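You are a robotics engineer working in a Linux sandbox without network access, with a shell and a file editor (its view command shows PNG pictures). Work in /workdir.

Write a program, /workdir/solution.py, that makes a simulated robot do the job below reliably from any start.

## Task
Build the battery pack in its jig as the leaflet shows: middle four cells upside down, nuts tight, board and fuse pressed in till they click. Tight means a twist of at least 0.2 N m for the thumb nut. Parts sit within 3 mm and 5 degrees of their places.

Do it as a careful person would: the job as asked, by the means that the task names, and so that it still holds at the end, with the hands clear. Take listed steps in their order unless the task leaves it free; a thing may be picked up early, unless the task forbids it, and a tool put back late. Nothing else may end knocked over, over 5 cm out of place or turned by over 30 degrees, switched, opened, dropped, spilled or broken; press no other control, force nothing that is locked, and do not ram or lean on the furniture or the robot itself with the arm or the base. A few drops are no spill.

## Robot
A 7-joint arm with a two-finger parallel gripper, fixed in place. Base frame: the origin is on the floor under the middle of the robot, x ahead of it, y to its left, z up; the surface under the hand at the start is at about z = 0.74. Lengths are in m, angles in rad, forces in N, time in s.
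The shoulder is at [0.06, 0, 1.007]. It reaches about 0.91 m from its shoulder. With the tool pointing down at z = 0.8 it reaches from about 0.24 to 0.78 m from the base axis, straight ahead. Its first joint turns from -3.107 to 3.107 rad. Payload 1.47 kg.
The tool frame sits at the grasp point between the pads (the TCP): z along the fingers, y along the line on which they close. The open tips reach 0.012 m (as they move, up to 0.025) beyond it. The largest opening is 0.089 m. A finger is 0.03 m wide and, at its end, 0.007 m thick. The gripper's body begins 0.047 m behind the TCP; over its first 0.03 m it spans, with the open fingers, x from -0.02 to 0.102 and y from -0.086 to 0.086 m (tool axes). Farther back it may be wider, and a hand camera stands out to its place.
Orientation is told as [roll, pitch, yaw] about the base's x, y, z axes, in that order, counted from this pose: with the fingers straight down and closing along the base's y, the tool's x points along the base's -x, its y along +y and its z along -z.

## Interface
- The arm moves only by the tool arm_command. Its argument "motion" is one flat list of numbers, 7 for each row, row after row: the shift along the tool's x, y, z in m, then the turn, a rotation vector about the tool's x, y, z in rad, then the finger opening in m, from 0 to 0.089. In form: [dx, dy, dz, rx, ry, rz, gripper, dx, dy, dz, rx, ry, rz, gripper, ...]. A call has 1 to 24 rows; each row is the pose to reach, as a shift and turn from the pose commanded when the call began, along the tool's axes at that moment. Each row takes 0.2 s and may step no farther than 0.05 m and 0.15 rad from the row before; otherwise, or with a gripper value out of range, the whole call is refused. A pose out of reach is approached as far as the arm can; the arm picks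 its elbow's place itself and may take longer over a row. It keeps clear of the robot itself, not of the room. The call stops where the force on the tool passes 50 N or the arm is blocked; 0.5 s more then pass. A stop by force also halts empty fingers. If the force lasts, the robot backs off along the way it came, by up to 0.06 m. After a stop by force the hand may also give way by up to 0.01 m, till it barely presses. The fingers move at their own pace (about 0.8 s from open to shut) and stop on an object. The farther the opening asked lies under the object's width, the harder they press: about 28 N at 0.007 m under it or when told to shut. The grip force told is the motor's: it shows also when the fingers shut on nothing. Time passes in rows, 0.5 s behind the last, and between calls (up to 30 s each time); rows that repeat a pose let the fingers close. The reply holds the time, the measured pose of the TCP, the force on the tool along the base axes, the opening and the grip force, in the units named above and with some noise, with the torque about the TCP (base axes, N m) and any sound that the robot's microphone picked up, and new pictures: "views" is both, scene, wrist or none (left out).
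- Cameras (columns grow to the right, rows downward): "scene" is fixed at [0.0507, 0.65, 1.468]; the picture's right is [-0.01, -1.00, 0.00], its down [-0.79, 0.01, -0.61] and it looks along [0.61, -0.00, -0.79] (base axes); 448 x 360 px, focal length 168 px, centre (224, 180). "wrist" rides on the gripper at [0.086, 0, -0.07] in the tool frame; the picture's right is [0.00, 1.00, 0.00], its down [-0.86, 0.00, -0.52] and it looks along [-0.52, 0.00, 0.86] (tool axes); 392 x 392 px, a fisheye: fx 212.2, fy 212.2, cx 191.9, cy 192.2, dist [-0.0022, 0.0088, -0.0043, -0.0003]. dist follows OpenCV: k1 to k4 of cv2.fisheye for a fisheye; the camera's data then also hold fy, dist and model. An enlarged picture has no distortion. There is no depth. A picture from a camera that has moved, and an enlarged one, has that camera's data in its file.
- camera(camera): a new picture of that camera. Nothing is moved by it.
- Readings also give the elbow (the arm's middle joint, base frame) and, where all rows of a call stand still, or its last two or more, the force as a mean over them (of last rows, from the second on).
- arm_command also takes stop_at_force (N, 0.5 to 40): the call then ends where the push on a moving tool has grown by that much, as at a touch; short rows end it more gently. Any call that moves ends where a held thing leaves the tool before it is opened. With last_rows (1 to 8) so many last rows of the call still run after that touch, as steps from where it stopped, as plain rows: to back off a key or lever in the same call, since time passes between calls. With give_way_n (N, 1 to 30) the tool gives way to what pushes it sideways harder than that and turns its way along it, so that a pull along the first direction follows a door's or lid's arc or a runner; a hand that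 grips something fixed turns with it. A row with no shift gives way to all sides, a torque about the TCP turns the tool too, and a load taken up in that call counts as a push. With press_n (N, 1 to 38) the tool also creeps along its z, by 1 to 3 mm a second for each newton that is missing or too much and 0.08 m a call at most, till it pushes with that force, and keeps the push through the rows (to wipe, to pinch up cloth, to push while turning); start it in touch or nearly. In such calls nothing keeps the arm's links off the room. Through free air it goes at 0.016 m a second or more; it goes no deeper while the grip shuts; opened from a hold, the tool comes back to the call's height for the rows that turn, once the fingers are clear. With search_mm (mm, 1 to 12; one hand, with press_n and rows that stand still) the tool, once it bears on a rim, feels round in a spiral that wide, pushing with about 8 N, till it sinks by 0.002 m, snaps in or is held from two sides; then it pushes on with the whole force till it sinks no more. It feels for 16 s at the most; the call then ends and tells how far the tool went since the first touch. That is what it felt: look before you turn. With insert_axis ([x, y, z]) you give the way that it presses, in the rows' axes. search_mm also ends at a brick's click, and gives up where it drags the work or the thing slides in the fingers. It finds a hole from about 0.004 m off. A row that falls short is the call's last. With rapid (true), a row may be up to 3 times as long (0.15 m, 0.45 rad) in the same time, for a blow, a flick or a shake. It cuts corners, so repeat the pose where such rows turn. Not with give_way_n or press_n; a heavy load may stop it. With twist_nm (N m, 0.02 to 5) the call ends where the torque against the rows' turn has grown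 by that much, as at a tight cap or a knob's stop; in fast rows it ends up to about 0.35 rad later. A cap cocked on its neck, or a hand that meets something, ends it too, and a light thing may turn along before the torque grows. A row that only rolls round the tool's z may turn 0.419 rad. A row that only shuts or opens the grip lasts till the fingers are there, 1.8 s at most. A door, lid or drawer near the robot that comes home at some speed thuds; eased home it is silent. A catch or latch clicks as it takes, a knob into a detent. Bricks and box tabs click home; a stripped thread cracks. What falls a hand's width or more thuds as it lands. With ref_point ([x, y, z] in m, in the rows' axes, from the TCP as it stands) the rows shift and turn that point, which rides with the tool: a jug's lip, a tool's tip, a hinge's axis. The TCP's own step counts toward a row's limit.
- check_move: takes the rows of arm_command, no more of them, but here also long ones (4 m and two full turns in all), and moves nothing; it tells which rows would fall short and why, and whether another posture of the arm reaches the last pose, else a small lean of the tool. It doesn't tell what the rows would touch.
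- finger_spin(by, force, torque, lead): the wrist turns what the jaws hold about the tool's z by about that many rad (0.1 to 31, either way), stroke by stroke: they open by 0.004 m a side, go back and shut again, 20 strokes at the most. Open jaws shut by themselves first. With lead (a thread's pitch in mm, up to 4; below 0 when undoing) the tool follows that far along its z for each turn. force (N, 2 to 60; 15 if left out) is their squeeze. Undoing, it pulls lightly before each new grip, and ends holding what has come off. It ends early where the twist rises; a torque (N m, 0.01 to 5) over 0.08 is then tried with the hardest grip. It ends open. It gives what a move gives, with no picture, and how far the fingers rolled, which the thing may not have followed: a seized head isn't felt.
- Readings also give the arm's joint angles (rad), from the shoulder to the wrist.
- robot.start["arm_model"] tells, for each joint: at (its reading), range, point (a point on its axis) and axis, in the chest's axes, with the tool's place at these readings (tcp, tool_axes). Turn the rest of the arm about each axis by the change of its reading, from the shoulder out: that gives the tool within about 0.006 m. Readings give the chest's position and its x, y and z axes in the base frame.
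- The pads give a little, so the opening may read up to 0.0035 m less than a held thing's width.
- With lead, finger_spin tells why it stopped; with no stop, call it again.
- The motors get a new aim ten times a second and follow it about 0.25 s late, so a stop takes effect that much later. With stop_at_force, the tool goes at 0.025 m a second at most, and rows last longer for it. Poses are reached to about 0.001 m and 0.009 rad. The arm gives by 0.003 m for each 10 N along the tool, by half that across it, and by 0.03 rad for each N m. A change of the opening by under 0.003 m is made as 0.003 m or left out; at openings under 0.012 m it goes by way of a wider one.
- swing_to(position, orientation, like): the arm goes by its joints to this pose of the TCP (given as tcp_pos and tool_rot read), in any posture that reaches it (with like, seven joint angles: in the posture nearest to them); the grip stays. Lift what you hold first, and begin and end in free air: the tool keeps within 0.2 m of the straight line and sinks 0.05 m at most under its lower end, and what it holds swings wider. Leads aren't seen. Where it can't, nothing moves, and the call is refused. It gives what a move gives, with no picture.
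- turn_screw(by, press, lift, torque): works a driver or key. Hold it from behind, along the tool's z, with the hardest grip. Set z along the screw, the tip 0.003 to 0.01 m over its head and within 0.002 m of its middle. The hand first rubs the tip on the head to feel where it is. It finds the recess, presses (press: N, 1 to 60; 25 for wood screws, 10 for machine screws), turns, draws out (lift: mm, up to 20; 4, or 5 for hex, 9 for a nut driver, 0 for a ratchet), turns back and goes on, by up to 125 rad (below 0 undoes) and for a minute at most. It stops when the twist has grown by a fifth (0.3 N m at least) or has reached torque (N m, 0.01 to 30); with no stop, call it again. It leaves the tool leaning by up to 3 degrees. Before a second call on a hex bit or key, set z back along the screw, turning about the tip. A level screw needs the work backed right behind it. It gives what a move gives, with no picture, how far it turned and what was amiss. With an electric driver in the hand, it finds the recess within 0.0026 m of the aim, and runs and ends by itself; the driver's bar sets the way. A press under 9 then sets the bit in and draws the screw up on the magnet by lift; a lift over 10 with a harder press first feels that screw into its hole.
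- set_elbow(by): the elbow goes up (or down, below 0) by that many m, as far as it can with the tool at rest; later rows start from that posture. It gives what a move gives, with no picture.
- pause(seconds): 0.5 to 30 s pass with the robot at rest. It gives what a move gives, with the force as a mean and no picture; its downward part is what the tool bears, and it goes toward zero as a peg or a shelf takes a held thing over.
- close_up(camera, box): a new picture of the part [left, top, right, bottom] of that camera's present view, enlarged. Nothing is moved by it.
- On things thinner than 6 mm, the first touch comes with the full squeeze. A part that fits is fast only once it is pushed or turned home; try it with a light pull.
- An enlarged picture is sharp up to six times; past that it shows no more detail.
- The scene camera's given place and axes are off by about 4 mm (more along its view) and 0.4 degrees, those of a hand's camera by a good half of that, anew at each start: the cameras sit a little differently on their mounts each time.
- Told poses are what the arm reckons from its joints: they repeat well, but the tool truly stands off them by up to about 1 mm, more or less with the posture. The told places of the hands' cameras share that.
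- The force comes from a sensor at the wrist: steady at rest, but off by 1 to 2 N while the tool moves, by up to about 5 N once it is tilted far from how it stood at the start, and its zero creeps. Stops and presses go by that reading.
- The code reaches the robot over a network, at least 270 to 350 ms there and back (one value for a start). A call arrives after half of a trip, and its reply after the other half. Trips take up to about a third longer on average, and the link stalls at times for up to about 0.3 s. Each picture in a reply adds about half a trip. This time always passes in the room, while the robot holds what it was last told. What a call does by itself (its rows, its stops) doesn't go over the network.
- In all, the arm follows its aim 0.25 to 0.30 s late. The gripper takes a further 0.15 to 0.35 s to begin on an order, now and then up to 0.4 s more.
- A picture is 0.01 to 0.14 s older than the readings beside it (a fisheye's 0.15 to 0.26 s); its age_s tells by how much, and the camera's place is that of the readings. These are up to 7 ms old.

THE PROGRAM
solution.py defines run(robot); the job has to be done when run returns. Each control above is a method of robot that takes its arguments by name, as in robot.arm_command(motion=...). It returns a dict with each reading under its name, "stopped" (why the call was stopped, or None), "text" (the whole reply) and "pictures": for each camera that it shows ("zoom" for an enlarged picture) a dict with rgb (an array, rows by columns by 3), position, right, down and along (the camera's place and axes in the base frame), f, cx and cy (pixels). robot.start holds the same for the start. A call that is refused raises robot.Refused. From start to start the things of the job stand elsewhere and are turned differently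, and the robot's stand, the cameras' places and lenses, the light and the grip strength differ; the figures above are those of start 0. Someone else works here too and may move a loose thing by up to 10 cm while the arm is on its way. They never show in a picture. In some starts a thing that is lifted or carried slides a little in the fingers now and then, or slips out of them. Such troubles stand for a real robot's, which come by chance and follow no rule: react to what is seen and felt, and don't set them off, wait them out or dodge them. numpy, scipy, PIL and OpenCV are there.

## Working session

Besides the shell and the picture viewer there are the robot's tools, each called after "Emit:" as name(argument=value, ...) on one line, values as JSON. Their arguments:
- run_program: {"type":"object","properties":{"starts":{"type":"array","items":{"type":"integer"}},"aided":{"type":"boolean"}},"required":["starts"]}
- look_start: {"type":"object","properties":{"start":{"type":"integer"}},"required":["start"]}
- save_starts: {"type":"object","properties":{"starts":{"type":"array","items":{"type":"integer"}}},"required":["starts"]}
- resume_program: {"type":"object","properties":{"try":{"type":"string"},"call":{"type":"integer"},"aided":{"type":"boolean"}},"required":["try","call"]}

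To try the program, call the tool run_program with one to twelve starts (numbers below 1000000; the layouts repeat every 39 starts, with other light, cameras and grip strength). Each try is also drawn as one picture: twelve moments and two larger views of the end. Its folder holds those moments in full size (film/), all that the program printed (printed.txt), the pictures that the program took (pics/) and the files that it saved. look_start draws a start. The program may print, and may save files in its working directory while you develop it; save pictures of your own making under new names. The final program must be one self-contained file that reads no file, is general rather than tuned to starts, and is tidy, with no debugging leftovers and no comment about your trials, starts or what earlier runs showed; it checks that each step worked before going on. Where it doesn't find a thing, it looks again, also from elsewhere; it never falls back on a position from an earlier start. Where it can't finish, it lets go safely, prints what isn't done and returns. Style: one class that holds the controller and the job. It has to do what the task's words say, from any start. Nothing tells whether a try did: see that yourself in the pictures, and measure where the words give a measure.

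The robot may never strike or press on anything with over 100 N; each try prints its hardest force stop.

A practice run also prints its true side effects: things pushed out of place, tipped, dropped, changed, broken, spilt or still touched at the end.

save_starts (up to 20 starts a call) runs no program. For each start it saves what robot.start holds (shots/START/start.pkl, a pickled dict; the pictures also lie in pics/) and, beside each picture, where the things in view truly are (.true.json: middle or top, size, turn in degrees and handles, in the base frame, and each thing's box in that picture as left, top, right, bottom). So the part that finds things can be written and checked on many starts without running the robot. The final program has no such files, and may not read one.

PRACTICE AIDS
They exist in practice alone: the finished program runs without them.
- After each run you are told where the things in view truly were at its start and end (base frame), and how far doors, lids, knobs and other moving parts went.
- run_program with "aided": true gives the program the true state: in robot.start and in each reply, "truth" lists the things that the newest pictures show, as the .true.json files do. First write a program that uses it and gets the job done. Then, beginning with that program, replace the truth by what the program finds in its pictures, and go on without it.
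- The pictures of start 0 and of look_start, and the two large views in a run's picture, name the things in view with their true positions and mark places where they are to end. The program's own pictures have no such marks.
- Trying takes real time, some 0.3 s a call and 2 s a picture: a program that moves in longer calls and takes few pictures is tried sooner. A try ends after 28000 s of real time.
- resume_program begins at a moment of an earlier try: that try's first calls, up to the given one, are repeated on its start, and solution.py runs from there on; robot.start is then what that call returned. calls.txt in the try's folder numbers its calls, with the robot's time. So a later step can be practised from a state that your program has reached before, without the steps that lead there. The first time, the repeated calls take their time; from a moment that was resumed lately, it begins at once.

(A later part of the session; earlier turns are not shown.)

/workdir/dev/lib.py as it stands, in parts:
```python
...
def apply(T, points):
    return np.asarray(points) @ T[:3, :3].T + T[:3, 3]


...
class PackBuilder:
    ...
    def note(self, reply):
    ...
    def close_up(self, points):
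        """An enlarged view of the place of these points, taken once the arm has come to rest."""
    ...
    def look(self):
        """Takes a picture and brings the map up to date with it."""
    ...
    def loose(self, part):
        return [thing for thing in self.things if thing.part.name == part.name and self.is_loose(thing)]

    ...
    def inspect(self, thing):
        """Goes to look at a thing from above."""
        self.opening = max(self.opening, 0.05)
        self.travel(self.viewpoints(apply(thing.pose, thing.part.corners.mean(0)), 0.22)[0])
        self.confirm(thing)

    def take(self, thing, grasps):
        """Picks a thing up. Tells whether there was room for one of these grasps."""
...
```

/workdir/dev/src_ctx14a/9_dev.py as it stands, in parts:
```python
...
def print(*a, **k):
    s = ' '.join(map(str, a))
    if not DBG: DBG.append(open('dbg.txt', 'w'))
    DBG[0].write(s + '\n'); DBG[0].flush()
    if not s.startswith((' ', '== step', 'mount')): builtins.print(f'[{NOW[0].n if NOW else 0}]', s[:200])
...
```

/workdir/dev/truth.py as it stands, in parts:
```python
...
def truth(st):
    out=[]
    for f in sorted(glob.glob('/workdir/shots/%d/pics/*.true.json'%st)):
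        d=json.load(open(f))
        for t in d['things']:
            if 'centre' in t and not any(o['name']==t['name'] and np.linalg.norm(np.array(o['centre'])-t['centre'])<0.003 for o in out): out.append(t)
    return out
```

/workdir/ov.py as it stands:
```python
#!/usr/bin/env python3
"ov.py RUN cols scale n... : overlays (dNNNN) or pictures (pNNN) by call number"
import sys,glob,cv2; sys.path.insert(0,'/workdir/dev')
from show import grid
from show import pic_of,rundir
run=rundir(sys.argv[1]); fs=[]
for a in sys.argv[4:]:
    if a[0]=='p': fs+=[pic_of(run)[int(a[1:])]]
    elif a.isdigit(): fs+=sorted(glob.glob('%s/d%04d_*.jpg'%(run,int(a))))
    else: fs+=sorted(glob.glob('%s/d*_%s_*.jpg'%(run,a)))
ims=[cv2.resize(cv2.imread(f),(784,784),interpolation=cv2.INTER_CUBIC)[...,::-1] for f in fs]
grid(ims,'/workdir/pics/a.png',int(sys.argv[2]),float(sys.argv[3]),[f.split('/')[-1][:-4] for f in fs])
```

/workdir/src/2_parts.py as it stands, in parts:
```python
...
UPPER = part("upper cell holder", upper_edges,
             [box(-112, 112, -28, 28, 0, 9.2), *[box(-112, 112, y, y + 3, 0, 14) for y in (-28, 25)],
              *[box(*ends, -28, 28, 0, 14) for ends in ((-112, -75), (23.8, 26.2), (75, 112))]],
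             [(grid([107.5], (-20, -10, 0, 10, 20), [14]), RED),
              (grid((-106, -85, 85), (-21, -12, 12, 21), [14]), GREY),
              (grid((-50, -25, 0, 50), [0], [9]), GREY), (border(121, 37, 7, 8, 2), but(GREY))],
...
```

```bash
cd /workdir && cat src/1_geom.py; cat src/9_dev.py
```

```text
"""Builds the battery pack in its jig, in the order of the leaflet.

The parts are found by colour in the wrist camera's pictures and then measured by fitting their
edges. Poses are 4 x 4 matrices in the base frame. A part's frame has z up as the part sits in the
pack, x towards the pack's red end and its origin in the middle of its foot.
"""
import re
from contextlib import contextmanager, suppress
from functools import lru_cache
from itertools import chain, product
from types import SimpleNamespace

import cv2
import numpy as np
from numpy.linalg import inv, norm
from scipy.ndimage import gaussian_filter, map_coordinates
from scipy.spatial.transform import Rotation

MM = 0.001
TABLE = 0.74
OPEN = 0.089
FINGERS_DOWN = np.diag([-1.0, 1.0, -1.0])
STRAIGHT_ELBOW = 0.4
MAST = np.array([-0.11, 0.19])


# ---------------------------------------------------------------- geometry

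def twist(v):
    """The pose that shifts by v[:3] and turns by the rotation vector v[3:]."""
    T = np.eye(4)
    T[:3, :3] = cv2.Rodrigues(np.array(v[3:], float))[0]
    T[:3, 3] = v[:3]
    return T


def untwist(T):
    return np.r_[T[:3, 3], Rotation.from_matrix(T[:3, :3]).as_rotvec()]


def pose(x=0.0, y=0.0, z=0.0, yaw=0.0):
    return twist([x, y, z, 0, 0, yaw])


def pitch(degrees):
    return twist([0, 0, 0, 0, np.radians(degrees), 0])


def raised(T, by):
    return pose(z=by) @ T


def apply(T, points):
    return np.asarray(points) @ T[:3, :3].T + T[:3, 3]


def wrap(angle):
    return (angle + np.pi) % (2 * np.pi) - np.pi


def yaw_of(T):
    """The way that a frame's x points, told by its y, which stays level when it is tilted."""
    return np.arctan2(-T[0, 1], T[1, 1])


def upright(T):
    return abs(T[2, 2]) > 0.9


def angle_between(A, B):
    return np.arccos(np.clip(((A[:3, :3] * B[:3, :3]).sum() - 1) / 2, -1, 1))


def apart(A, B):
    return norm(A[:2, 3] - B[:2, 3])


def tool_pose(x, y, z, heading, tilt=0.0):
    """Fingers down and the camera towards heading; a tilt (degrees) lifts the camera's side."""
    return pose(x, y, z, heading + np.pi) @ pitch(180 + tilt)


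def heading_of(tool):
    return wrap(yaw_of(tool) + np.pi)


def turns(count):
    return np.arange(count) * 2 * np.pi / count


def grid(xs, ys, zs):
    return np.array(list(product(xs, ys, zs)), float) * MM


def box(x0, x1, y0, y1, z0, z1, rounding=0.0):
    """A solid, given in mm: its middle, half sizes and the radius of its upright edges, in m."""
    low, high = np.array([x0, y0, z0]) * MM, np.array([x1, y1, z1]) * MM
    return (low + high) / 2, (high - low) / 2, rounding * MM


def distance_to(solid, points):
    middle, half, rounding = solid
    q = np.abs(points - middle) - half
    x, y, z = q[:, 0] + rounding, q[:, 1] + rounding, q[:, 2]
    side = np.hypot(np.maximum(x, 0), np.maximum(y, 0)) + np.minimum(np.maximum(x, y), 0) - rounding
    return np.hypot(np.maximum(side, 0), np.maximum(z, 0)) + np.minimum(np.maximum(side, z), 0)


def away_from(thing, points):
    """The least distance of these points from a thing."""
    return min(distance_to(solid, apply(inv(thing.pose), points)).min() for solid in thing.part.solids)


def hides(solid, eye, points):
    """Which of the points the solid hides from the eye."""
    middle, half, rounding = solid
    half = half - np.array([rounding, rounding, 0]) * 0.15
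    way = points - eye + 1e-12
    a, b = (middle - half - eye) / way, (middle + half - eye) / way
    enter, leave = np.minimum(a, b).max(-1), np.maximum(a, b).min(-1)
    return (enter < leave) & (enter > 0) & (enter < 1 - MM / norm(way, axis=-1))


def skin(solid, spacing):
    """Points spread over a solid's faces."""
    middle, half, _ = solid
    axes = [np.linspace(-h, h, int(np.ceil(2 * h / spacing)) + 1) for h in half]
    points = np.stack(np.meshgrid(*axes), -1).reshape(-1, 3)
    return points[(np.abs(points) > half - 1e-9).any(1)] + middle


# ---------------------------------------------------------------- the hand

def tip_of(gap):
    """How far the fingertips, which swing on links, reach beyond the TCP at this opening."""
    return np.sqrt(0.055 ** 2 - (gap / 2 - 0.009) ** 2) - 0.030


def hand_solids(gap):
    """The fingers (first four), their links and the gripper's body, in the tool frame."""
    h, t = gap / 2 / MM, tip_of(gap) / MM
    solids = []
    for width, thick, z0, z1 in ((15, 7, t - 18, t), (16, 11, t - 40, t - 18),
                                 (18, 24, t - 58, t - 40), (20, 42, -77, t - 58)):
        solids += [box(-width, width, h, h + thick, z0, z1), box(-width, width, -h - thick, -h, z0, z1)]
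    return solids + [box(-22, 22, -50, 50, -77, -42), box(-38, 38, -55, 55, -170, -52)]


@lru_cache(maxsize=None)
def hand_skin(gap):
    """Points on the fingers, and points on the rest of the hand, its camera and the wrist."""
    solids = hand_solids(gap)
    rest = [skin(s, 0.011) for s in solids[4:-1]]
    rest += [skin(s, 0.016) for s in (solids[-1], box(55, 104, -28, 28, -120, -55))]
    rest += [skin(box(-45, 45, -45, 45, -210, -170), 0.03), skin(box(-62, 62, -70, 70, -300, -210), 0.04)]
    return np.vstack([skin(s, 0.004) for s in solids[:4]]), np.vstack(rest)


def top_grasps(width, height, alongs=(0,), headings=(0, np.pi), leans=((0, 0),), frame=np.eye(4), deep=10):
    """Grasps from above, with the fingers' lowest point at this height in a frame of the part (mm).

    A grasp is the tool's pose in the part's frame and the width between the pads. A lean is a tilt
    and a roll, in degrees. The pads' lowest mm, by deep, are centred on the place along the frame's x.
    """
    grasps, tip = [], tip_of(width * MM) / MM
    for (tilt, roll), along, heading in product(leans, alongs, headings):
        tool = tool_pose(0, 0, 0, heading, tilt) @ twist([0, 0, 0, np.radians(roll), 0, 0])
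        pad = apply(tool, grid(range(-15, 16), [0], tip - np.arange(20)))
        middle = pad[pad[:, 2] < pad[:, 2].min() + deep * MM].mean(0)
        lowest = apply(tool, grid((-15, 15), (-width / 2, width / 2), [tip]))[:, 2].min()
        shift = np.array([along, 0, height]) * MM - [*middle[:2], lowest]
        grasps.append(SimpleNamespace(tool=frame @ pose(*shift) @ tool, width=width * MM))
    return grasps


def slant_grasp(width, tilt, height, depth, frame=np.eye(4)):
    """A grasp by one corner of the fingers, which allows a quarter turn between lying and standing.

    With the part LYING, the tool has this tilt, and the corner is its lowest point: at this height
    on the part's z axis and by depth below it (mm).
    """
    tool = tool_pose(0, 0, 0, np.pi if tilt > 0 else 0, tilt)
    corner = apply(tool, [-np.sign(tilt) * 0.015, 0, tip_of(width * MM)])
    shift = np.array([height, 0, -depth]) * MM - corner
    return SimpleNamespace(tool=frame @ inv(LYING) @ pose(*shift) @ tool, width=width * MM)


def fingertips_at(point, heading, tilt=0):
    """The tool's pose at which the shut fingers' lowest edge is at this point."""
    tool = tool_pose(0, 0, 0, heading, tilt)
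    return pose(*point - apply(tool, [-np.sign(tilt) * 0.015, 0, tip_of(0)])) @ tool


LYING = pitch(90)


# ---------------------------------------------------------------- the arm

def arm_of(start):
    """The arm's joints and its tool, in the base frame, at the readings of the arm's model."""
    model, chest, tool = start["arm_model"], pose(*start["chest position"]), np.eye(4)
    chest[:3, :3] = Rotation.from_matrix(np.transpose(start["chest axes"])).as_matrix()
    tool[:3, :3], tool[:3, 3] = Rotation.from_matrix(np.transpose(model["tool_axes"])).as_matrix(), model["tcp"]
    return SimpleNamespace(at=np.array(model["at"]), range=np.array(model["range"]), tool=chest @ tool,
                           points=apply(chest, model["point"]), axes=model["axis"] @ chest[:3, :3].T)


def forward(arm, joints):
    """The tool's pose at these joint angles, and a point and the direction of each joint's axis."""
    T, points, axes = np.eye(4), [], []
    for point, axis, angle in zip(arm.points, arm.axes, joints - arm.at):
        points.append(apply(T, point))
        axes.append(T[:3, :3] @ axis)
        step = twist([0, 0, 0, *axis * angle])
        step[:3, 3] = point - step[:3, :3] @ point
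        T = T @ step
    return T @ arm.tool, np.array(points), np.array(axes)


def posture(arm, tool):
    """Joint angles for a pose: elbow up, well within their ranges and clear of the robot's mast; else None."""
    wrist = apply(tool, [0, 0, -0.25]) - arm.points[1]
    if norm(wrist) > 0.74 or norm(wrist[:2]) < 0.2:
        return None
    azimuth = np.arctan2(wrist[1], wrist[0])
    joints = np.array([azimuth, 0.1, 0, 1.9, 0, 1.1, wrap(azimuth - heading_of(tool))])
    for round_ in range(40):
        reached, points, axes = forward(arm, joints)
        error = np.r_[tool[:3, 3] - reached[:3, 3], 0.3 * untwist(tool @ inv(reached))[3:]]
        J = np.r_[np.cross(axes, reached[:3, 3] - points).T, 0.3 * axes.T]
        solve = J.T @ inv(J @ J.T + 1e-4 * np.eye(6))
        ease = -joints * [0, 0, 0.5, 0, 0.1, 0, 0] * (round_ < 25)
        step = solve @ (error - J @ ease) + ease
        joints += step * min(1, 0.4 / (np.abs(step).max() + 1e-9))
        joints[6] = wrap(joints[6])
        if np.abs(step).max() < 0.003:
            break
    within = (joints > arm.range[:, 0] + 0.15).all() and (joints < arm.range[:, 1] - 0.15).all()
    elbow_up = abs(joints[2]) < 0.6 and joints[3] > STRAIGHT_ELBOW + 0.25
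    links = np.vstack([np.linspace(points[3], points[5], 8), np.linspace(points[6], tool[:3, 3], 5)])
    clear = norm(links[:, :2] - MAST, axis=1).min() > 0.11
    return joints if norm(error) < MM and within and elbow_up and clear else None


# ================================================================ DEV HARNESS
import pickle, base64, zlib, time, traceback
np.set_printoptions(suppress=True, linewidth=200, precision=4)
RESUME = None
LAST = None
HOOK = None
SKIP = ()
PARTS = {p.name: p for p in SOUGHT}


import builtins
DBG = []
def print(*a, **k):
    s = ' '.join(map(str, a))
    if not DBG: DBG.append(open('dbg.txt', 'w'))
    DBG[0].write(s + '\n'); DBG[0].flush()
    if not s.startswith((' ', '== step', 'mount')): builtins.print(f'[{NOW[0].n if NOW else 0}]', s[:200])
NOW = []


class Proxy:
    def __init__(s, robot, n=0):
        s.r, s.n, s.t, s.truth = robot, n, 0, None
        s.start, s.Refused = robot.start, robot.Refused; NOW.append(s)
        s.log = open('log.txt', 'w'); s.tf = open('truth.pkl', 'wb')

    def __getattr__(s, name):
        def f(**kw):
            try:
                r = getattr(s.r, name)(**kw)
            except s.Refused as e:
                print('  REFUSED', s.n, name, str(e)[:200]); raise
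            s.n += 1
            s.t = r.get('t', s.t)
            if r.get('truth') and r.get('pictures'): s.truth = r['truth']; pickle.dump((s.n, s.truth), s.tf); s.tf.flush()
            o = {k: v for k, v in kw.items() if k != 'motion'}
            if 'motion' in kw: o['rows'] = len(kw['motion']) // 7; o['last'] = np.round(kw['motion'][-7:], 4).tolist()
            if name == 'swing_to': o = {k: np.round(v, 3).tolist() for k, v in o.items()}
            keys = {k: v for k, v in r.items() if k not in ('text', 'pictures', 'truth', 'elbow', 'chest position', 'chest axes', 'ft_torque') and not k.startswith('joints allow') and v is not None}
            s.log.write(f'{s.n} {name} {o} -> {keys}\n'); s.log.flush()
            extra = {k: (v[:75] if k == 'stopped' else v) for k, v in keys.items() if not k.startswith('stopped in') and k not in ('t', 'tcp_pos', 'tool_rot', 'contact_force', 'finger_gap', 'gripper_force', 'joint angles', 'mean force', 'stops so far')}
            if extra and 'tcp_pos' in r and not (len(extra) == 1 and 'changed by as much' in str(r.get('stopped'))): print(f'  [{s.n}] {name}', r['tcp_pos'], 'F', r['contact_force'], 'gap', r['finger_gap'], str(extra)[:330])
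            return r
        return f


def debug(self, tag, view, thing, T, share, frame=None):
    P = self.robot
    d = untwist(inv(frame if frame is not None else pose(*thing.pose[:3, 3])) @ T @ inv(thing.pose) @ (frame if frame is not None else pose(*thing.pose[:3, 3])))
    msg = f'  [{P.n}] {tag} {thing.part.name} share {share:.2f} change {(d[:3] * 1000).round(1)} {np.degrees(d[3:]).round(1)}'
    mid = apply(T, thing.part.corners.mean(0))
    msg += f' at {mid.round(4)}'
    truth = P.truth['things'] if isinstance(P.truth, dict) else P.truth
    if truth:
        best = min(truth, key=lambda t: norm(np.array(t.get('centre', [9, 9, 9])) - mid))
        e = mid - best.get('centre', [9, 9, 9])
        if norm(e) < 0.03: msg += f" | vs {best['name'][:12]} {(e * 1000).round(1)} tilt {best.get('tilt')}"
    FULL.write(msg + '\n'); FULL.flush()
    if share < 0.6 or tag == 'jig' or (tag == 'sits' and thing.part.symmetry) or np.abs(d[:3]).max() > (0.002 if tag != 'measure' else 0.006): print(msg)
    im = cv2.resize((view.image[..., ::-1] * 255).astype(np.uint8), None, fx=2, fy=2, interpolation=cv2.INTER_CUBIC)
    local, normals, found = trace(view, thing, T, 0.0005)
    if len(local):
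        miss = misses(view, T, local, normals)[0]
        for (u, v), ok in zip(project(view, apply(T, local)), found & (np.abs(miss) < 0.6 + view.f[0] / 1000)):
            cv2.circle(im, (int(u * 2 + 1), int(v * 2 + 1)), 1, (255, 0, 255) if ok else (0, 255, 255), -1)
    cv2.imwrite(f'd{P.n:04d}_{tag}_{len(glob_(P.n, tag))}.jpg', im)
    pickle.dump(dict(camera=view.camera, part=thing.part.name, T=T, before=thing.pose, tool=self.tool, gap=self.gap, n=P.n, tag=tag,
                     things=[(t.part.name, t.pose, t is thing) for t in self.things]), FITS); FITS.flush()


def glob_(n, tag):
    import glob
    return glob.glob(f'd{n:04d}_{tag}_*.jpg')


def trace_(self, tag, thing):
    self.robot.log.write(f'# {tag} {thing.part.name} {thing.score:.2f} {thing.pose[:3, 3].round(3)} {np.degrees(yaw_of(thing.pose)):.0f}\n')


def dump(self, views, part, near, fits):
    P = self.robot; near = pose(*near)
    for T, share in sorted(fits, key=lambda r: -r[1])[:1]: print('   perched', P.n, part.name, round(share, 2), apply(T, part.corners.mean(0)).round(3), T[:3, 2].round(2))
    pack = lambda t: None if t is None else dict(vars(t), part=t.part.name)
    data = [dict(vars(v), image=(v.image * 255).astype(np.uint8), blockers=[(pack(t), T, s) for t, T, s in v.blockers]) for v in views]
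    open(f'perch{P.n:04d}.bin', 'wb').write(zlib.compress(pickle.dumps((data, part.name, near, P.truth, [pack(t) for t in self.things]))))


PackBuilder.debug, PackBuilder.trace_, PackBuilder.dump = debug, trace_, dump


def save(b, k):
    st = {a: v for a, v in vars(b).items() if a not in ('robot', 'things', 'jig', 'held', 'lost')}
    st['things'] = [dict(vars(t), part=t.part.name) for t in b.things]
    st['jig'] = next((i for i, t in enumerate(b.things) if t is b.jig), None)
    st['held'] = next((i for i, t in enumerate(b.things) if t is b.held), None)
    st['lens'] = dict(b.lens, rgb=np.zeros_like(b.lens['rgb']))
    open(f'state{k:02d}.bin', 'wb').write(zlib.compress(pickle.dumps((k, b.robot.n, st))))


def run(robot):
    global FITS, FULL
    FULL = open('fits.txt', 'w')
    FITS = open('fits.pkl', 'wb')
    first = 0
    if RESUME:
        first, n, st = pickle.loads(zlib.decompress(base64.b64decode(RESUME)))
        b = PackBuilder.__new__(PackBuilder)
        vars(b).update(st)
        b.robot = Proxy(robot, n)
        b.things = [SimpleNamespace(**{'doubts': 0, 'eyes': [np.zeros(3), np.ones(3)], **t, 'part': PARTS[t['part']]}) for t in st['things']]
        b.jig, b.held = (None if st[a] is None else b.things[st[a]] for a in ('jig', 'held'))
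        vars(b).setdefault('avoided', []); vars(b).setdefault('bias', np.zeros(3)); vars(b)['lost'] = None; vars(b).setdefault('clicked', False); vars(b).setdefault('force', np.zeros(3))
    else:
        b = PackBuilder(Proxy(robot))
    if HOOK:
        return HOOK(b)
    steps = b.steps()
    for k in range(first, len(steps) if LAST is None else LAST + 1):
        if k in SKIP: continue
        save(b, k)
        print(f'== step {k} {steps[k][0]} call {b.robot.n} t {b.robot.t} cpu {time.process_time():.0f}')
        if b.build(steps[k:k + 1]):
            break
    else:
        save(b, k + 1)
    with suppress(RuntimeError): b.rise()
    print(f'== end call {b.robot.n} t {b.robot.t} cpu {time.process_time():.0f}')
    for t in b.things:
        if not t.in_pack: print('   map', t.part.name, round(t.score, 2), t.pose[:3, 3].round(3), round(np.degrees(yaw_of(t.pose)))) if LAST == 0 and (t.part is not CELL or t.pose[2, 3] < 0.742) else 0
    print('   cells', len(b.loose(CELL)))
```

```bash
cd /workdir && ./ov.py 55.63 3 0.6 p402 p405 p410 p415 p436 p439 p444 p449 p459 && grep -n "tumbled" runs/055_start63/dbg.txt | head
```

```text
31:   tumbled 415 [[0.12, 0.588, 0.8, 0.53], [0.135, -0.808, 0.574, 0.018], [0.984, 0.039, -0.176, 0.753]] 0.0002012333585983612
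32:upper cell holder: the fingers didn't close on the tumbled fuse
34:   tumbled 449 [[0.422, -0.801, -0.424, 0.533], [0.593, 0.598, -0.539, 0.016], [0.686, -0.023, 0.728, 0.75]] 0.0002499902503752305
36:   tumbled 469 [[0.422, -0.801, -0.424, 0.533], [0.593, 0.598, -0.539, 0.016], [0.686, -0.023, 0.728, 0.75]] 0.0002476467882015239
37:upper cell holder: the fingers didn't close on the tumbled fuse
38:   tumbled 503 [[0.406, 0.742, 0.533, 0.538], [0.571, -0.661, 0.486, 0.013], [0.714, 0.107, -0.692, 0.751]] 0.0003919347823683898
39:upper cell holder: the fingers didn't close on the tumbled fuse
41:   tumbled 535 [[-0.462, 0.708, -0.534, 0.538], [-0.506, -0.705, -0.497, 0.015], [-0.728, 0.04, 0.684, 0.749]] 0.0003516279972470719
43:   tumbled 555 [[-0.495, 0.679, -0.542, 0.538], [-0.314, -0.722, -0.616, 0.015], [-0.81, -0.135, 0.571, 0.751]] 0.0003698858213089613
44:upper cell holder: the fingers didn't close on the tumbled fuse
```

View /workdir/pics/a.png

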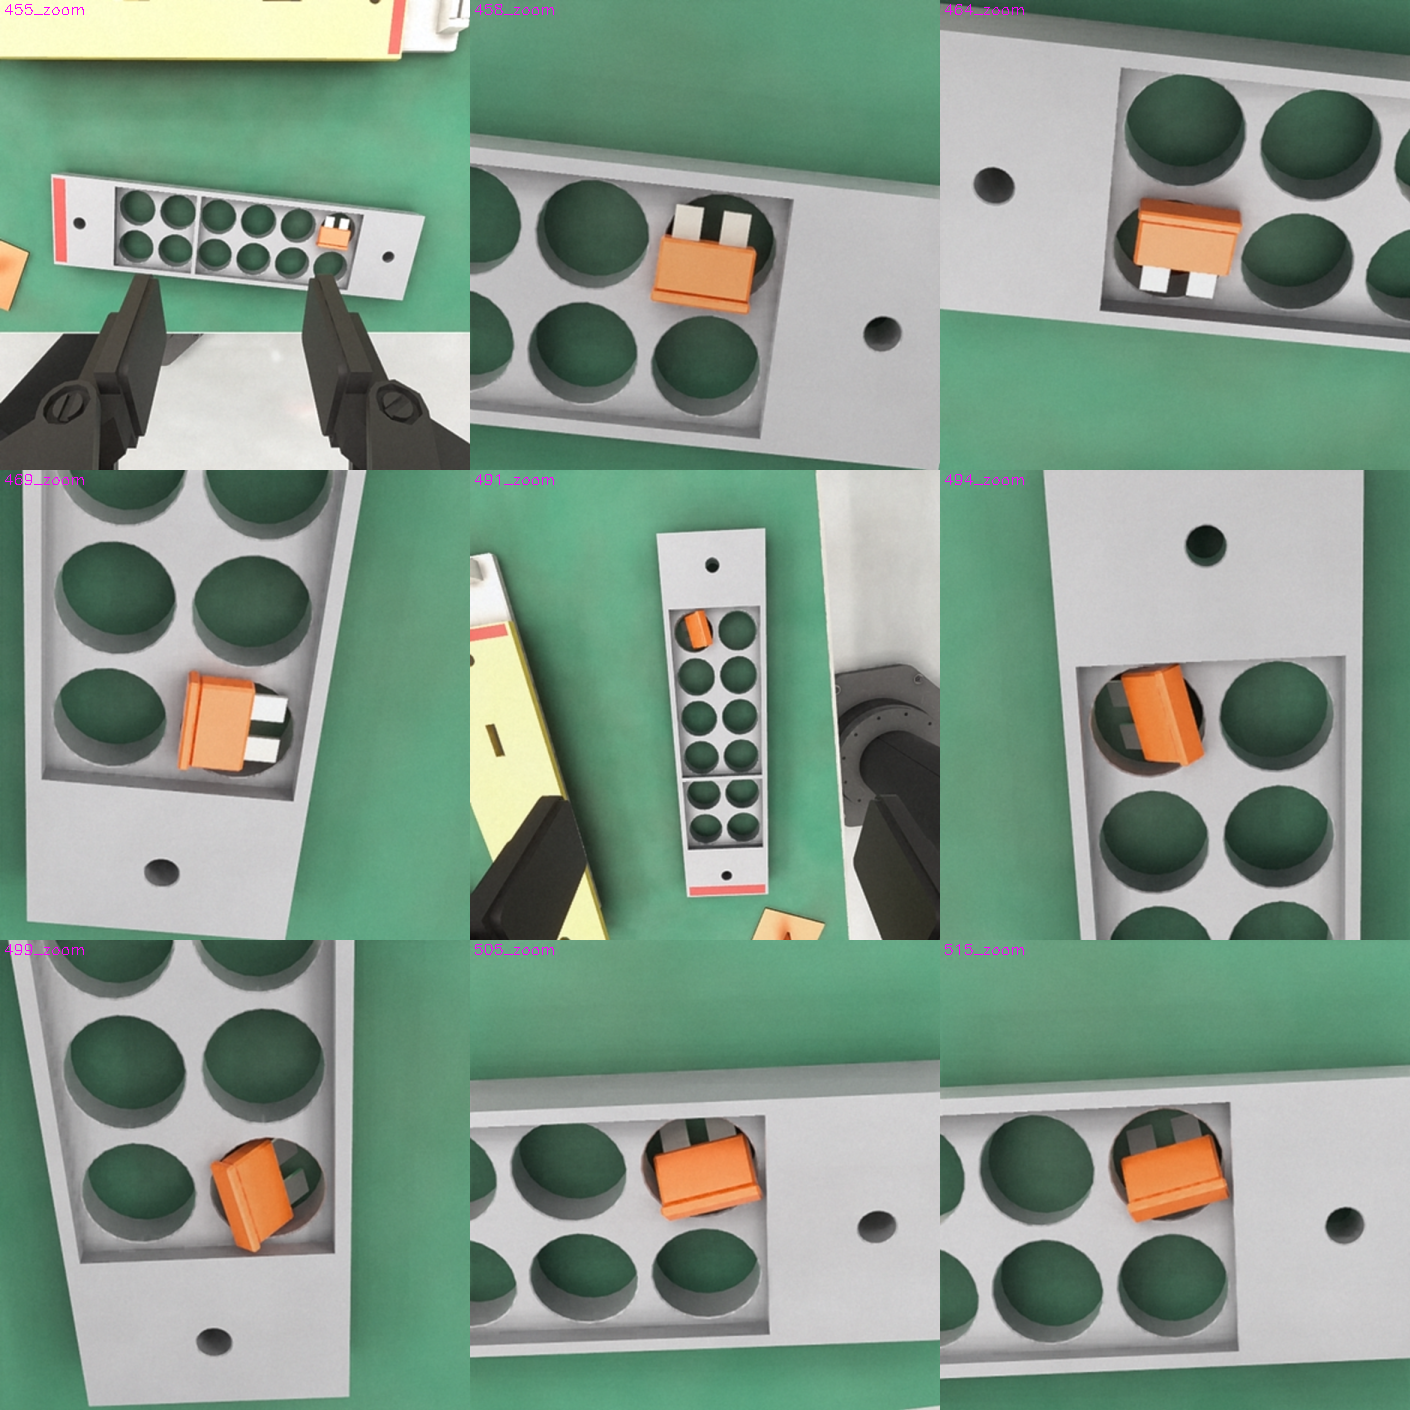

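```bash
cd /workdir && for d in runs/*_start24 runs/*_start5 runs/*_start6 runs/*_start44 runs/*_start45 runs/*_start83 runs/*_start84 runs/*_start122 runs/*_start123; do [ -d $d ] && echo "== $d" && (grep -h "tumbled\|fuse" $d/dbg.txt 2>/dev/null | grep -v "plug\|step" | head -8 | cut -c1-170; [ -f $d/dbg.txt ] || head -12 $d/printed.txt); done; ls shots | tr '\n' ' '
```

```text
== runs/045_start24
cell 10: the cell slipped out of the fingers
cell 10: there is no room to take the lying cell
cell 12: there is no room to take the lying cell
cell 12: there is no room to take the lying cell
cell 12: there is no room to take the lying cell
cell 12: there is no room to take the lying cell
cell 12: there is no room to take the lying cell
cell 12: there is no room to take the lying cell
cell 12: there is no room to take the lying cell
Not done: cell 12, upper cell holder, long strip, short strip, lid, first nut, second nut, tightening the first nut again, circuit board, fuse
== runs/053_start24
== runs/054_start24
== runs/014_start5
mount [ 0.04 -0.28  1.51 -0.13  0.58  0.86] own [0.2  0.1  0.23 0.04 0.12 0.03]
  [14] jig jig share 0.41 change [ 1.3 -0.8  0. ] [-0.   0.  -0.1] at [0.3951 0.3848 0.7905]
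ready 24 41.3 [('upper ', np.float64(1.0), [0.482, 0.033, 0.74]), ('circui', np.float64(1.0), [0.583, 0.285, 0.74])] 12
riders [('fuse', np.float64(1.0), array([0.4888, 0.0134, 0.7557]))]
[]
pic 33
pic 38
pic 43
end 43 72.8
== runs/015_start5
mount [ 1.95  1.85  1.33 -0.77  1.85 -0.14] own [0.06 0.1  0.15 0.07 0.06 0.09]
  [14] jig jig share 0.83 change [ 1.3 -4.   0.6] [0. 0. 0.] at [0.3953 0.3816 0.7911]
ready 24 44.4 [('upper ', np.float64(1.0), [0.48, 0.029, 0.74]), ('circui', np.float64(1.0), [0.585, 0.284, 0.74]), ('tumble', np.float64(1.0), [0.502, 0.003, 0.758]), ('tumble', np.float64(1.0), [0.507, 0.001, 0.758]), ('tumble', np.float64(1.0), [0.673, 0.056, 0.772])] 12
riders [('fuse', np.float64(1.0), array([ 0.5119, -0.0105,  0.7509]))]
riders [('tumbled fuse', np.float64(1.0), array([0.6728, 0.0555, 0.772 ])), ('tumbled fuse', np.float64(1.0), array([0.6515, 0.0241, 0.772 ]))]
fuse fuse 0 [ 0.5119 -0.0105  0.7509]
   tumbled 45 [[0.077, -0.671, 0.738, 0.501], [-0.053, -0.741, -0.669, 0.002], [0.996, 0.012, -0.093, 0.754]] 0.00016957954239229614
fuse: the fingers didn't close on the tumbled fuse
fuse tumbled fuse 0 [0.6728 0.0555 0.772 ]
   tumbled 67 [[0.028, -0.796, -0.605, 0.65], [-0.208, 0.587, -0.782, 0.044], [0.978, 0.148, -0.149, 0.806]] 0.018440799138345454
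fuse: what was taken for the fuse doesn't look like it from near by
fuse tumbled fuse 0 [0.3757 0.2367 0.749 ]
== runs/016_start5
   tumbled 334 [[0.132, 0.669, -0.731, 0.501], [-0.132, 0.743, 0.656, 0.002], [0.982, 0.01, 0.187, 0.754]] 0.00015165195327083948
  [346] hold tumbled fuse share 0.00 change [ 0. -0.  0.] [ 0. -0. -0.] at [0.4994 0.4197 0.8094]
   insert fuse drop 0.0 probe 0 0 short 0.004 0.0041
   insert fuse drop 0.0 probe 1.4 0 short 0.0037 0.004
   insert fuse drop 0.0 probe -1.4 0 short 0.0041 0.0042
   insert fuse drop 0.0 probe 0 1.4 short 0.0036 0.003
   insert fuse drop 0.0 probe 0 -1.4 short 0.0039 0.0038
   insert fuse drop 0.0 probe 2.8 0 short 0.004 0.0041
== runs/027_start5
   tumbled 339 [[0.132, 0.669, -0.731, 0.501], [-0.132, 0.743, 0.656, 0.002], [0.982, 0.01, 0.187, 0.755]] 0.0001928767409332855
  [351] hold tumbled fuse share 0.00 change [-0. -0. -0.] [-0.  0.  0.] at [0.499  0.4198 0.8097]
  [584] sits fuse share 0.87 change [-0.9  0.9  0.3] [ 0. -0.  0.] at [0.4142 0.3629 0.8526]
  [610] sits fuse share 1.00 change [ 1.2 -0.9 -3.2] [ 0.   0.  -0.1] at [0.4154 0.3621 0.8495] | vs short copper [-15.6  17.1  15.5] tilt 0
== runs/014_start6
mount [ 0.97 -0.15  1.57 -1.34 -1.29 -0.81] own [0.19 0.05 0.21 0.04 0.11 0.1 ]
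  [16] jig jig share 0.83 change [-0.7 -0.6  1.1] [0.  0.  0.1] at [0.431  0.3463 0.7916]
ready 26 45.4 [('upper ', np.float64(1.0), [0.603, -0.047, 0.74]), ('circui', np.float64(1.0), [0.719, 0.322, 0.74]), ('fuse', np.float64(1.0), [0.604, -0.046, 0.756])] 12
riders [('fuse', np.float64(1.0), array([ 0.6042, -0.0462,  0.7557]))]
[]
pic 35
pic 40
pic 45
end 45 73.4
== runs/015_start6
mount [ 0.78 -0.15  1.45 -1.67 -0.64 -1.1 ] own [0.18 0.04 0.18 0.02 0.11 0.1 ]
  [16] jig jig share 0.82 change [-0.9 -0.6  1.2] [0.  0.  0.1] at [0.431  0.3464 0.7917]
ready 26 46.5 [('upper ', np.float64(1.0), [0.603, -0.047, 0.74]), ('circui', np.float64(1.0), [0.719, 0.322, 0.74]), ('fuse', np.float64(1.0), [0.607, -0.055, 0.751])] 12
riders [('fuse', np.float64(1.0), array([ 0.6067, -0.0553,  0.7509]))]
riders []
fuse fuse 0 [ 0.6067 -0.0553  0.7509]
   tumbled 47 [[0.403, -0.712, 0.575, 0.617], [0.903, 0.41, -0.125, -0.048], [-0.147, 0.57, 0.808, 0.752]] 0.0003028373315461467
  [60] hold tumbled fuse share 0.00 change [-0.  0. -0.] [-0.  0.  0.] at [0.4599 0.0996 0.8095]
fuse tumbled fuse 0 [0.4536 0.1017 0.749 ]
   tumbled 79 [[-0.803, -0.596, -0.006, 0.455], [-0.596, 0.802, 0.049, 0.099], [-0.025, 0.042, -0.999, 0.746]] 0.00031736075552249703
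fuse: there is no room to take the fuse
fuse tumbled fuse 0 [0.4549 0.0992 0.7461]
== runs/018_start6
   tumbled 345 [[0.403, -0.712, 0.575, 0.617], [0.903, 0.41, -0.125, -0.048], [-0.147, 0.57, 0.808, 0.752]] 0.00032344248409369575
  [358] hold tumbled fuse share 0.00 change [ 0.  0. -0.] [ 0. -0. -0.] at [0.4598 0.1006 0.809 ]
   tumbled 585 [[-0.803, -0.596, -0.006, 0.455], [-0.596, 0.802, 0.049, 0.098], [-0.025, 0.042, -0.999, 0.746]] 0.0002750623373789412
  [598] hold tumbled fuse share 0.00 change [-0.  0. -0.] [0. 0. 0.] at [0.4806 0.0806 0.8091]
   tumbled 617 [[-0.803, -0.596, -0.006, 0.485], [-0.596, 0.802, 0.049, 0.084], [-0.025, 0.042, -0.999, 0.747]] 0.00029045349836247323
  [630] hold tumbled fuse share 0.00 change [ 0.  0. -0.] [-0.  0. -0.] at [0.421  0.18   0.8094]
   tumbled 649 [[-0.803, -0.596, -0.006, 0.424], [-0.596, 0.802, 0.049, 0.182], [-0.025, 0.042, -0.999, 0.747]] 0.00025882965269640183
  [662] hold tumbled fuse share 0.00 change [0. 0. 0.] [0. 0. 0.] at [0.4204 0.1802 0.8091]
== runs/021_start6
   tumbled 37 [[0.403, -0.712, 0.575, 0.617], [0.903, 0.41, -0.125, -0.048], [-0.147, 0.57, 0.808, 0.752]] 0.00028154737803860936
  [49] hold tumbled fuse share 0.00 change [0. 0. 0.] [ 0.  0. -0.] at [0.4595 0.1003 0.8089]
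   tumbled 65 [[-0.375, -0.926, -0.042, 0.455], [-0.927, 0.373, 0.043, 0.102], [-0.025, 0.055, -0.998, 0.746]] 0.0002783886654765694
== runs/027_start6
   tumbled 348 [[0.403, -0.712, 0.575, 0.617], [0.903, 0.41, -0.125, -0.048], [-0.147, 0.57, 0.808, 0.753]] 0.00029526991748688944
  [360] hold tumbled fuse share 0.00 change [-0.  0.  0.] [-0. -0.  0.] at [0.4607 0.0993 0.8095]
   tumbled 599 [[-0.443, 0.895, -0.048, 0.457], [-0.896, -0.441, 0.054, 0.101], [0.027, 0.067, 0.997, 0.746]] 0.0003825712479944426
  [621] hold fuse share 0.81 change [-2.5 -0.3  1.6] [-0.2 -1.4  0.2] at [0.2827 0.3159 0.801 ]
  [659] sits fuse share 0.75 change [ 0.6 -0.5 -0.1] [ 0.  0. -0.] at [0.4513 0.3252 0.8507] | vs short copper [-15.7  15.2  16.7] tilt 0
  [660] sits fuse share 0.75 change [-0.  0.  0.] [-0.  0. -0.] at [0.4513 0.3252 0.8507] | vs short copper [-15.7  15.2  16.7] tilt 0
== runs/032_start44
   tumbled 341 [[0.132, 0.669, -0.731, 0.502], [-0.132, 0.743, 0.656, 0.002], [0.982, 0.01, 0.187, 0.754]] 0.00020052490796705532
  [353] hold tumbled fuse share 0.00 change [-0.  0. -0.] [-0. -0.  0.] at [0.5006 0.4191 0.8098] | vs flat fuse [ 2.6 -5.9  0.8] tilt 99
  [570] sits circuit board share 1.00 change [-0.6 -0.3  0.1] [-0.  -0.   0.3] at [0.4056 0.371  0.8409] | vs fused circui [ 0.6 -1.  -0.1] tilt 0
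  [571] sits circuit board share 1.00 change [0.  0.1 0.1] [0. 0. 0.] at [0.4056 0.3711 0.841 ] | vs fused circui [ 0.6 -0.9  0. ] tilt 0
  [608] sits fuse share 0.75 change [-0.3 -0.1  0.1] [ 0.  -0.   0.1] at [0.4167 0.3598 0.8493] | vs flat fuse [-0.3 -0.2  0.3] tilt 2
  [609] sits fuse share 0.83 change [-0.1  0.1 -0. ] [ 0. -0.  0.] at [0.4166 0.3598 0.8493] | vs flat fuse [-0.4 -0.2  0.3] tilt 2
== runs/028_start45
   tumbled 340 [[0.403, -0.712, 0.575, 0.618], [0.903, 0.41, -0.125, -0.048], [-0.147, 0.57, 0.808, 0.752]] 0.0003629165054927419
  [352] hold tumbled fuse share 0.00 change [-0. -0.  0.] [-0. -0. -0.] at [0.3013 0.2599 0.8094]
   tumbled 590 [[-0.375, -0.926, -0.042, 0.296], [-0.927, 0.373, 0.043, 0.262], [-0.025, 0.055, -0.998, 0.746]] 0.00031610568956209006
  [612] hold fuse share 0.81 change [-2.   0.   0.1] [-0.1 -0.1 -0. ] at [0.342  0.2568 0.802 ]
  [648] sits fuse share 0.75 change [0.4 0.1 0. ] [0. 0. 0.] at [0.4535 0.3262 0.8497] | vs short copper [-14.5  15.2  15.7] tilt 0
  [649] sits fuse share 0.75 change [ 0.  -0.2 -0. ] [-0.  0. -0.] at [0.4535 0.326  0.8497] | vs short copper [-14.5  15.   15.7] tilt 0
== runs/034_start83
   tumbled 354 [[0.077, -0.671, 0.738, 0.502], [-0.053, -0.741, -0.669, 0.002], [0.996, 0.012, -0.093, 0.754]] 0.00024298454436879696
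  [364] hold tumbled fuse share 0.00 change [0. 0. 0.] [ 0.  0. -0.] at [0.5007 0.421  0.8098]
  [586] sits fuse share 0.75 change [-0.2  0.   0.1] [ 0. -0.  0.] at [0.4172 0.3627 0.8499] | vs short copper [-15.8  15.7  15.9] tilt 0
  [587] sits fuse share 0.75 change [ 0.1 -0.1 -0. ] [-0.   0.  -0.1] at [0.4173 0.3626 0.8499] | vs short copper [-15.7  15.6  15.9] tilt 0
== runs/034_start84
   tumbled 368 [[0.403, -0.712, 0.575, 0.617], [0.903, 0.41, -0.125, -0.049], [-0.147, 0.57, 0.808, 0.751]] 0.00031846358871311727
  [380] hold tumbled fuse share 0.00 change [ 0. -0. -0.] [-0. -0.  0.] at [0.3011 0.26   0.8094]
   tumbled 589 [[-0.372, 0.923, -0.1, 0.296], [-0.928, -0.371, 0.034, 0.261], [-0.006, 0.105, 0.994, 0.746]] 0.00033872971415787104
  [650] sits fuse share 1.00 change [ 0.  -0.2 -0. ] [ 0.   0.  -0.1] at [0.4531 0.3255 0.8502] | vs short copper [-13.9  14.5  16.2] tilt 0
  [651] sits fuse share 0.96 change [ 0.  -0.1  0. ] [-0. -0.  0.] at [0.4531 0.3254 0.8502] | vs short copper [-13.9  14.4  16.2] tilt 0
== runs/037_start122
== runs/038_start123
   tumbled 357 [[0.403, -0.712, 0.575, 0.617], [0.903, 0.41, -0.125, -0.049], [-0.147, 0.57, 0.808, 0.752]] 0.0002938594398621227
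  [369] hold tumbled fuse share 0.00 change [ 0. -0.  0.] [-0.  0.  0.] at [0.2994 0.2594 0.8094]
   tumbled 583 [[-0.375, -0.926, -0.042, 0.296], [-0.927, 0.373, 0.043, 0.261], [-0.025, 0.055, -0.998, 0.746]] 0.0003547146529477999
  [643] sits fuse share 0.75 change [0.1 0.2 0.1] [-0.  0. -0.] at [0.451  0.327  0.8502] | vs short copper [-15.   16.   16.2] tilt 0
  [644] sits fuse share 0.79 change [-0.1  0.1 -0. ] [ 0. -0.  0.] at [0.4509 0.327  0.8502] | vs short copper [-15.1  16.   16.2] tilt 0
0 1 10 11 12 13 14 15 16 17 18 19 2 3 4 5 6 7 8 9 
```

```bash
cd /workdir && cat dev/off.py; cat mk.py; cat dev/h1.py
```

```text
import sys,pickle,time,glob,re; sys.path.insert(0,'/workdir/dev')
import lib
from lib import *
from show import grid as mont, load, pic_of
np.set_printoptions(suppress=True,linewidth=200,precision=3)
from show import rundir
class Fake:
    Refused=KeyError
    def __init__(s,start): s.start=start
def builder(run):
    st=int(run.split('start')[-1])%39%20
    start=pickle.load(open('/workdir/shots/%d/start.pkl'%st,'rb'))
    b=PackBuilder(Fake(start)); b.debug=lambda *a,**k:None; b.trace_=lambda tag,t:print('   ',tag,t.part.name,round(t.score,2),t.pose[:3,3].round(3))
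    return b
def planimg(plan):
    cols={0:(0,0,0),MAT:(60,130,90),GREY:(200,200,200),DARK:(50,50,50),RED:(255,0,0),ORANGE:(255,140,0),YELLOW:(255,255,0),BLUE:(0,0,255),TEAL:(0,220,220),OTHER:(255,0,255)}
    im=np.zeros(plan.shape+(3,),np.uint8)
    for k,c in cols.items(): im[plan==k]=c
    return im[::-1,::-1].copy()

import zlib
PARTS={p.name:p for p in SOUGHT}
def state(run,k):
    run=rundir(run)
    b=builder(run); first,n,st=pickle.loads(zlib.decompress(open('%s/state%02d.bin'%(run,k),'rb').read()))
    vars(b).update(st)
    b.things=[SimpleNamespace(**{'doubts':0,'eyes':[np.zeros(3),np.ones(3)],**t,'part':PARTS[t['part']]}) for t in st['things']]
    b.jig,b.held=(None if st[a] is None else b.things[st[a]] for a in ('jig','held'))
    return b
def mapimg(b,s=800):
    im=np.zeros((900,900,3),np.uint8)+40
    px=lambda p:(int(700-p[1]*s),int(780-p[0]*s))
    for p in np.argwhere(b.mat)*MAP_STEP-MAP_REACH: cv2.circle(im,px(p),2,(50,110,80),-1)
    for t in b.things:
        cv2.polylines(im,[cv2.convexHull(np.array([px(p) for p in apply(t.pose,t.part.corners)]))],True,(255,255,255))
        if t.part is not CELL: cv2.putText(im,t.part.name[:6],px(t.pose[:3,3]),0,0.4,(255,255,0))
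    for r in (0.33,0.62): cv2.circle(im,px((0.06,0)),int(r*s),(120,120,255))
    return im,px

def fits(run):
    f=open(rundir(run)+'/fits.pkl','rb'); out=[]
    while True:
        try: out.append(pickle.load(f))
        except EOFError: return out
def fitview(run,e):
    "view and thing of a recorded fit"
    pic=load(pic_of(rundir(run))[e['n']]); view=make_view(pic,e['camera'])
    things=[SimpleNamespace(part=PARTS[p],pose=T,own=o) for p,T,o in e['things']]
    view.blockers=[(None,e['tool'],hand_solids(e['gap']))]+[(t,t.pose,t.part.solids) for t in things]
    return view,next(t for t in things if t.own)

def perch(path):
    data,part,near,truth,things=pickle.loads(zlib.decompress(open(path,'rb').read()))
    un=lambda t:None if t is None else SimpleNamespace(**{'eyes':[np.zeros(3),np.ones(3)]*(t['part']!='lying cell'),**t,'part':PARTS[t['part']]})
    views=[SimpleNamespace(**dict(v,image=v['image'].astype(np.float32)/255,blockers=[(un(t),T,s) for t,T,s in v['blockers']])) for v in data]
    return views,PARTS[part],near,(truth['things'] if isinstance(truth,dict) else truth),[un(t) for t in things]
def crops(views,point,poses=(),part=None,half=45):
    ims=[]
    for v in views:
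        u=project(v,np.array(point)).astype(int); im=cv2.resize((v.image*255).astype(np.uint8),None,fx=4,fy=4,interpolation=cv2.INTER_CUBIC)
        for T in poses:
            l,n,f=trace(v,SimpleNamespace(part=part),T,0.0005)
            for p in project(v,apply(T,l)): cv2.circle(im,(int(p[0]*4+2),int(p[1]*4+2)),1,(255,0,255),-1)
        im=np.pad(im,((400,400),(400,400),(0,0)))
        ims.append(im[400+4*(u[1]-half):400+4*(u[1]+half),400+4*(u[0]-half):400+4*(u[0]+half)])
    return ims
#!/usr/bin/env python3
"mk.py [--from RUN STEP] [--last K] [--hook FILE] : dev build"
import sys,glob,base64,pickle,zlib,subprocess
sys.path.insert(0,'/workdir/dev')
from show import rundir
a=sys.argv[1:]
lib=''.join(open(f).read() for f in sorted(glob.glob('/workdir/src/[1-6]_*.py')))
open('/workdir/dev/lib.py','w').write(lib)
s=lib+open('/workdir/src/9_dev.py').read()
if '--from' in a:
    i=a.index('--from'); run=rundir(a[i+1])
    raw=open('%s/state%02d.bin'%(run,int(a[i+2])),'rb').read()
    print('resume',run.split('/')[-1],'call',pickle.loads(zlib.decompress(raw))[1])
    s=s.replace('RESUME = None','RESUME = %r'%base64.b64encode(raw))
if '--last' in a: s=s.replace('LAST = None','LAST = %d'%int(a[a.index('--last')+1]))
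if '--skip' in a: s=s.replace('SKIP = ()','SKIP = '+a[a.index('--skip')+1])
if '--tries' in a: s=s.replace('ATTEMPTS = 7','ATTEMPTS = '+a[a.index('--tries')+1])
if '--once' in a: s=s.replace('ATTEMPTS = 7','ATTEMPTS = 1')
if '--hook' in a: s+='\n'+open(a[a.index('--hook')+1]).read()+'\nHOOK = hook\n'
open('/workdir/solution.py','w').write(s); compile(s,'solution.py','exec'); print('ok',len(s.splitlines()))
_put = PackBuilder.way_in
DONE = {}
def way_in(self, target, most=0.02):
    part = self.held.part
    rng = np.random.default_rng(int(abs(self.jig.pose[0, 3]) * 1e7) + self.robot.n)
    n = sum(t.in_pack for t in self.things)
    key = (part.name if 'cell' != part.name[-4:] else 'cell', n)
    wanted = DROP(part, n)
    if wanted and key not in DONE:
        DONE[key] = 1
        T = _put(self, target, most)[0]
        x, y = rng.uniform(-0.09, 0.09), rng.uniform(-0.025, 0.025)
        place = apply(self.jig.pose, [x, y, 0])
        T = pose(*place[:2], T[2, 3], rng.uniform(-0.3, 0.3)) @ pose(*-T[:3, 3]) @ T
        self.travel(self.aloft(T @ self.grasp.tool))
        print('DROP', part.name, round(x, 3), round(y, 3))
        opening = self.opening
        held, self.held = self.held, None
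        self.grip(self.grasp.width + 0.012)
        self.held = held
        pose_ = held.pose
        self.grip(opening)
    return _put(self, target, most)
PackBuilder.way_in = way_in
hook = None
DROP = lambda part, n: part in (UPPER, LID, LONG_STRIP, SHORT_STRIP, BOARD)
```

```bash
cd /workdir && cat > dev/h13.py <<'EOF'
def hook(b):
    b.note(b.robot.start); b.aim = b.tool; b.opening = 0.089
    up = b.loose(UPPER)[0]
    b.inspect(up)
    print('take', b.take(up, UPPER.grasps))
    b.close_up(apply(up.pose, UPPER.corners))
    b.look()
    print('truth', [(t['name'], t.get('centre'), t.get('tilt')) for t in (b.robot.truth['things'] if isinstance(b.robot.truth, dict) else b.robot.truth) if 'flat fuse' in t['name']])
EOF
./mk.py --from 55.63 13 --hook dev/h13.py; grep -n "^42[3-7]" runs/055_start63/calls.txt | cut -c1-200
```

```text
resume 055_start63 call 397
ok 2370
423:423 805.6 s arm_command
424:424 806.9 s arm_command
425:425 809.2 s arm_command
426:426 809.6 s camera
427:427 812.0 s arm_command
```

Emit:
resume_program(try="055_start63", call=425, aided=true)

```text
start 63: the program ran to its end; ended at 826 s after 18 calls; force stops 0; side effects: cp upper is still touched; picture: runs/056_start63/film.png
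truly, at the start (base frame, m): round cell middle [0.11, 0.615, 0.779], turned -124.0 degrees; round cell middle [0.135, 0.581, 0.779], turned -77.0 degrees; round cell middle [0.16, 0.547, 0.779], turned -30.0 degrees; round cell middle [0.185, 0.514, 0.779], turned -123.0 degrees; round cell middle [0.144, 0.64, 0.779], turned -76.0 degrees; round cell middle [0.169, 0.606, 0.779], turned -29.0 degrees; round cell middle [0.194, 0.572, 0.779], turned -122.0 degrees; round cell middle [0.219, 0.539, 0.779], turned -75.0 degrees; round cell middle [0.178, 0.665, 0.779], turned -28.0 degrees; round cell middle [0.203, 0.631, 0.779], turned -121.0 degrees; round cell middle [0.228, 0.597, 0.779], turned -74.0 degrees; round cell middle [0.228, 0.421, 0.775], turned -68.0 degrees; upper cell holder middle [0.486, 0.06, 0.747], turned 129.0 degrees; long copper strip middle [0.296, 0.273, 0.75], turned -55.0 degrees; short copper strip middle [0.35, 0.163, 0.75], turned 109.0 degrees; clamp lid middle [0.557, 0.17, 0.76], turned -45.0 degrees
truly, at the end (base frame, m): round cell middle [0.432, 0.329, 0.789], turned -123.0 degrees; round cell middle [0.293, 0.315, 0.752], turned 18.0 degrees; round cell middle [0.378, 0.382, 0.789], turned -90.0 degrees; round cell middle [0.378, 0.418, 0.789], turned -109.0 degrees; round cell middle [0.449, 0.347, 0.789], turned -80.0 degrees; round cell middle [0.396, 0.365, 0.789], turned -79.0 degrees; round cell middle [0.396, 0.4, 0.789], turned 156.0 degrees; round cell middle [0.343, 0.418, 0.789], turned -104.0 degrees; round cell middle [0.414, 0.347, 0.789], turned -26.0 degrees; round cell middle [0.422, 0.382, 0.801], turned 57.0 degrees; round cell middle [0.361, 0.4, 0.789], turned -85.0 degrees; round cell middle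 [0.361, 0.436, 0.789], turned 4.0 degrees; upper cell holder middle [0.486, 0.06, 0.882], turned 128.0 degrees; long copper strip middle [0.295, 0.272, 0.75], turned -55.0 degrees; short copper strip middle [0.35, 0.163, 0.75], turned 109.0 degrees; clamp lid middle [0.557, 0.17, 0.76], turned -45.0 degrees
[412] take True
[415] truth []
```

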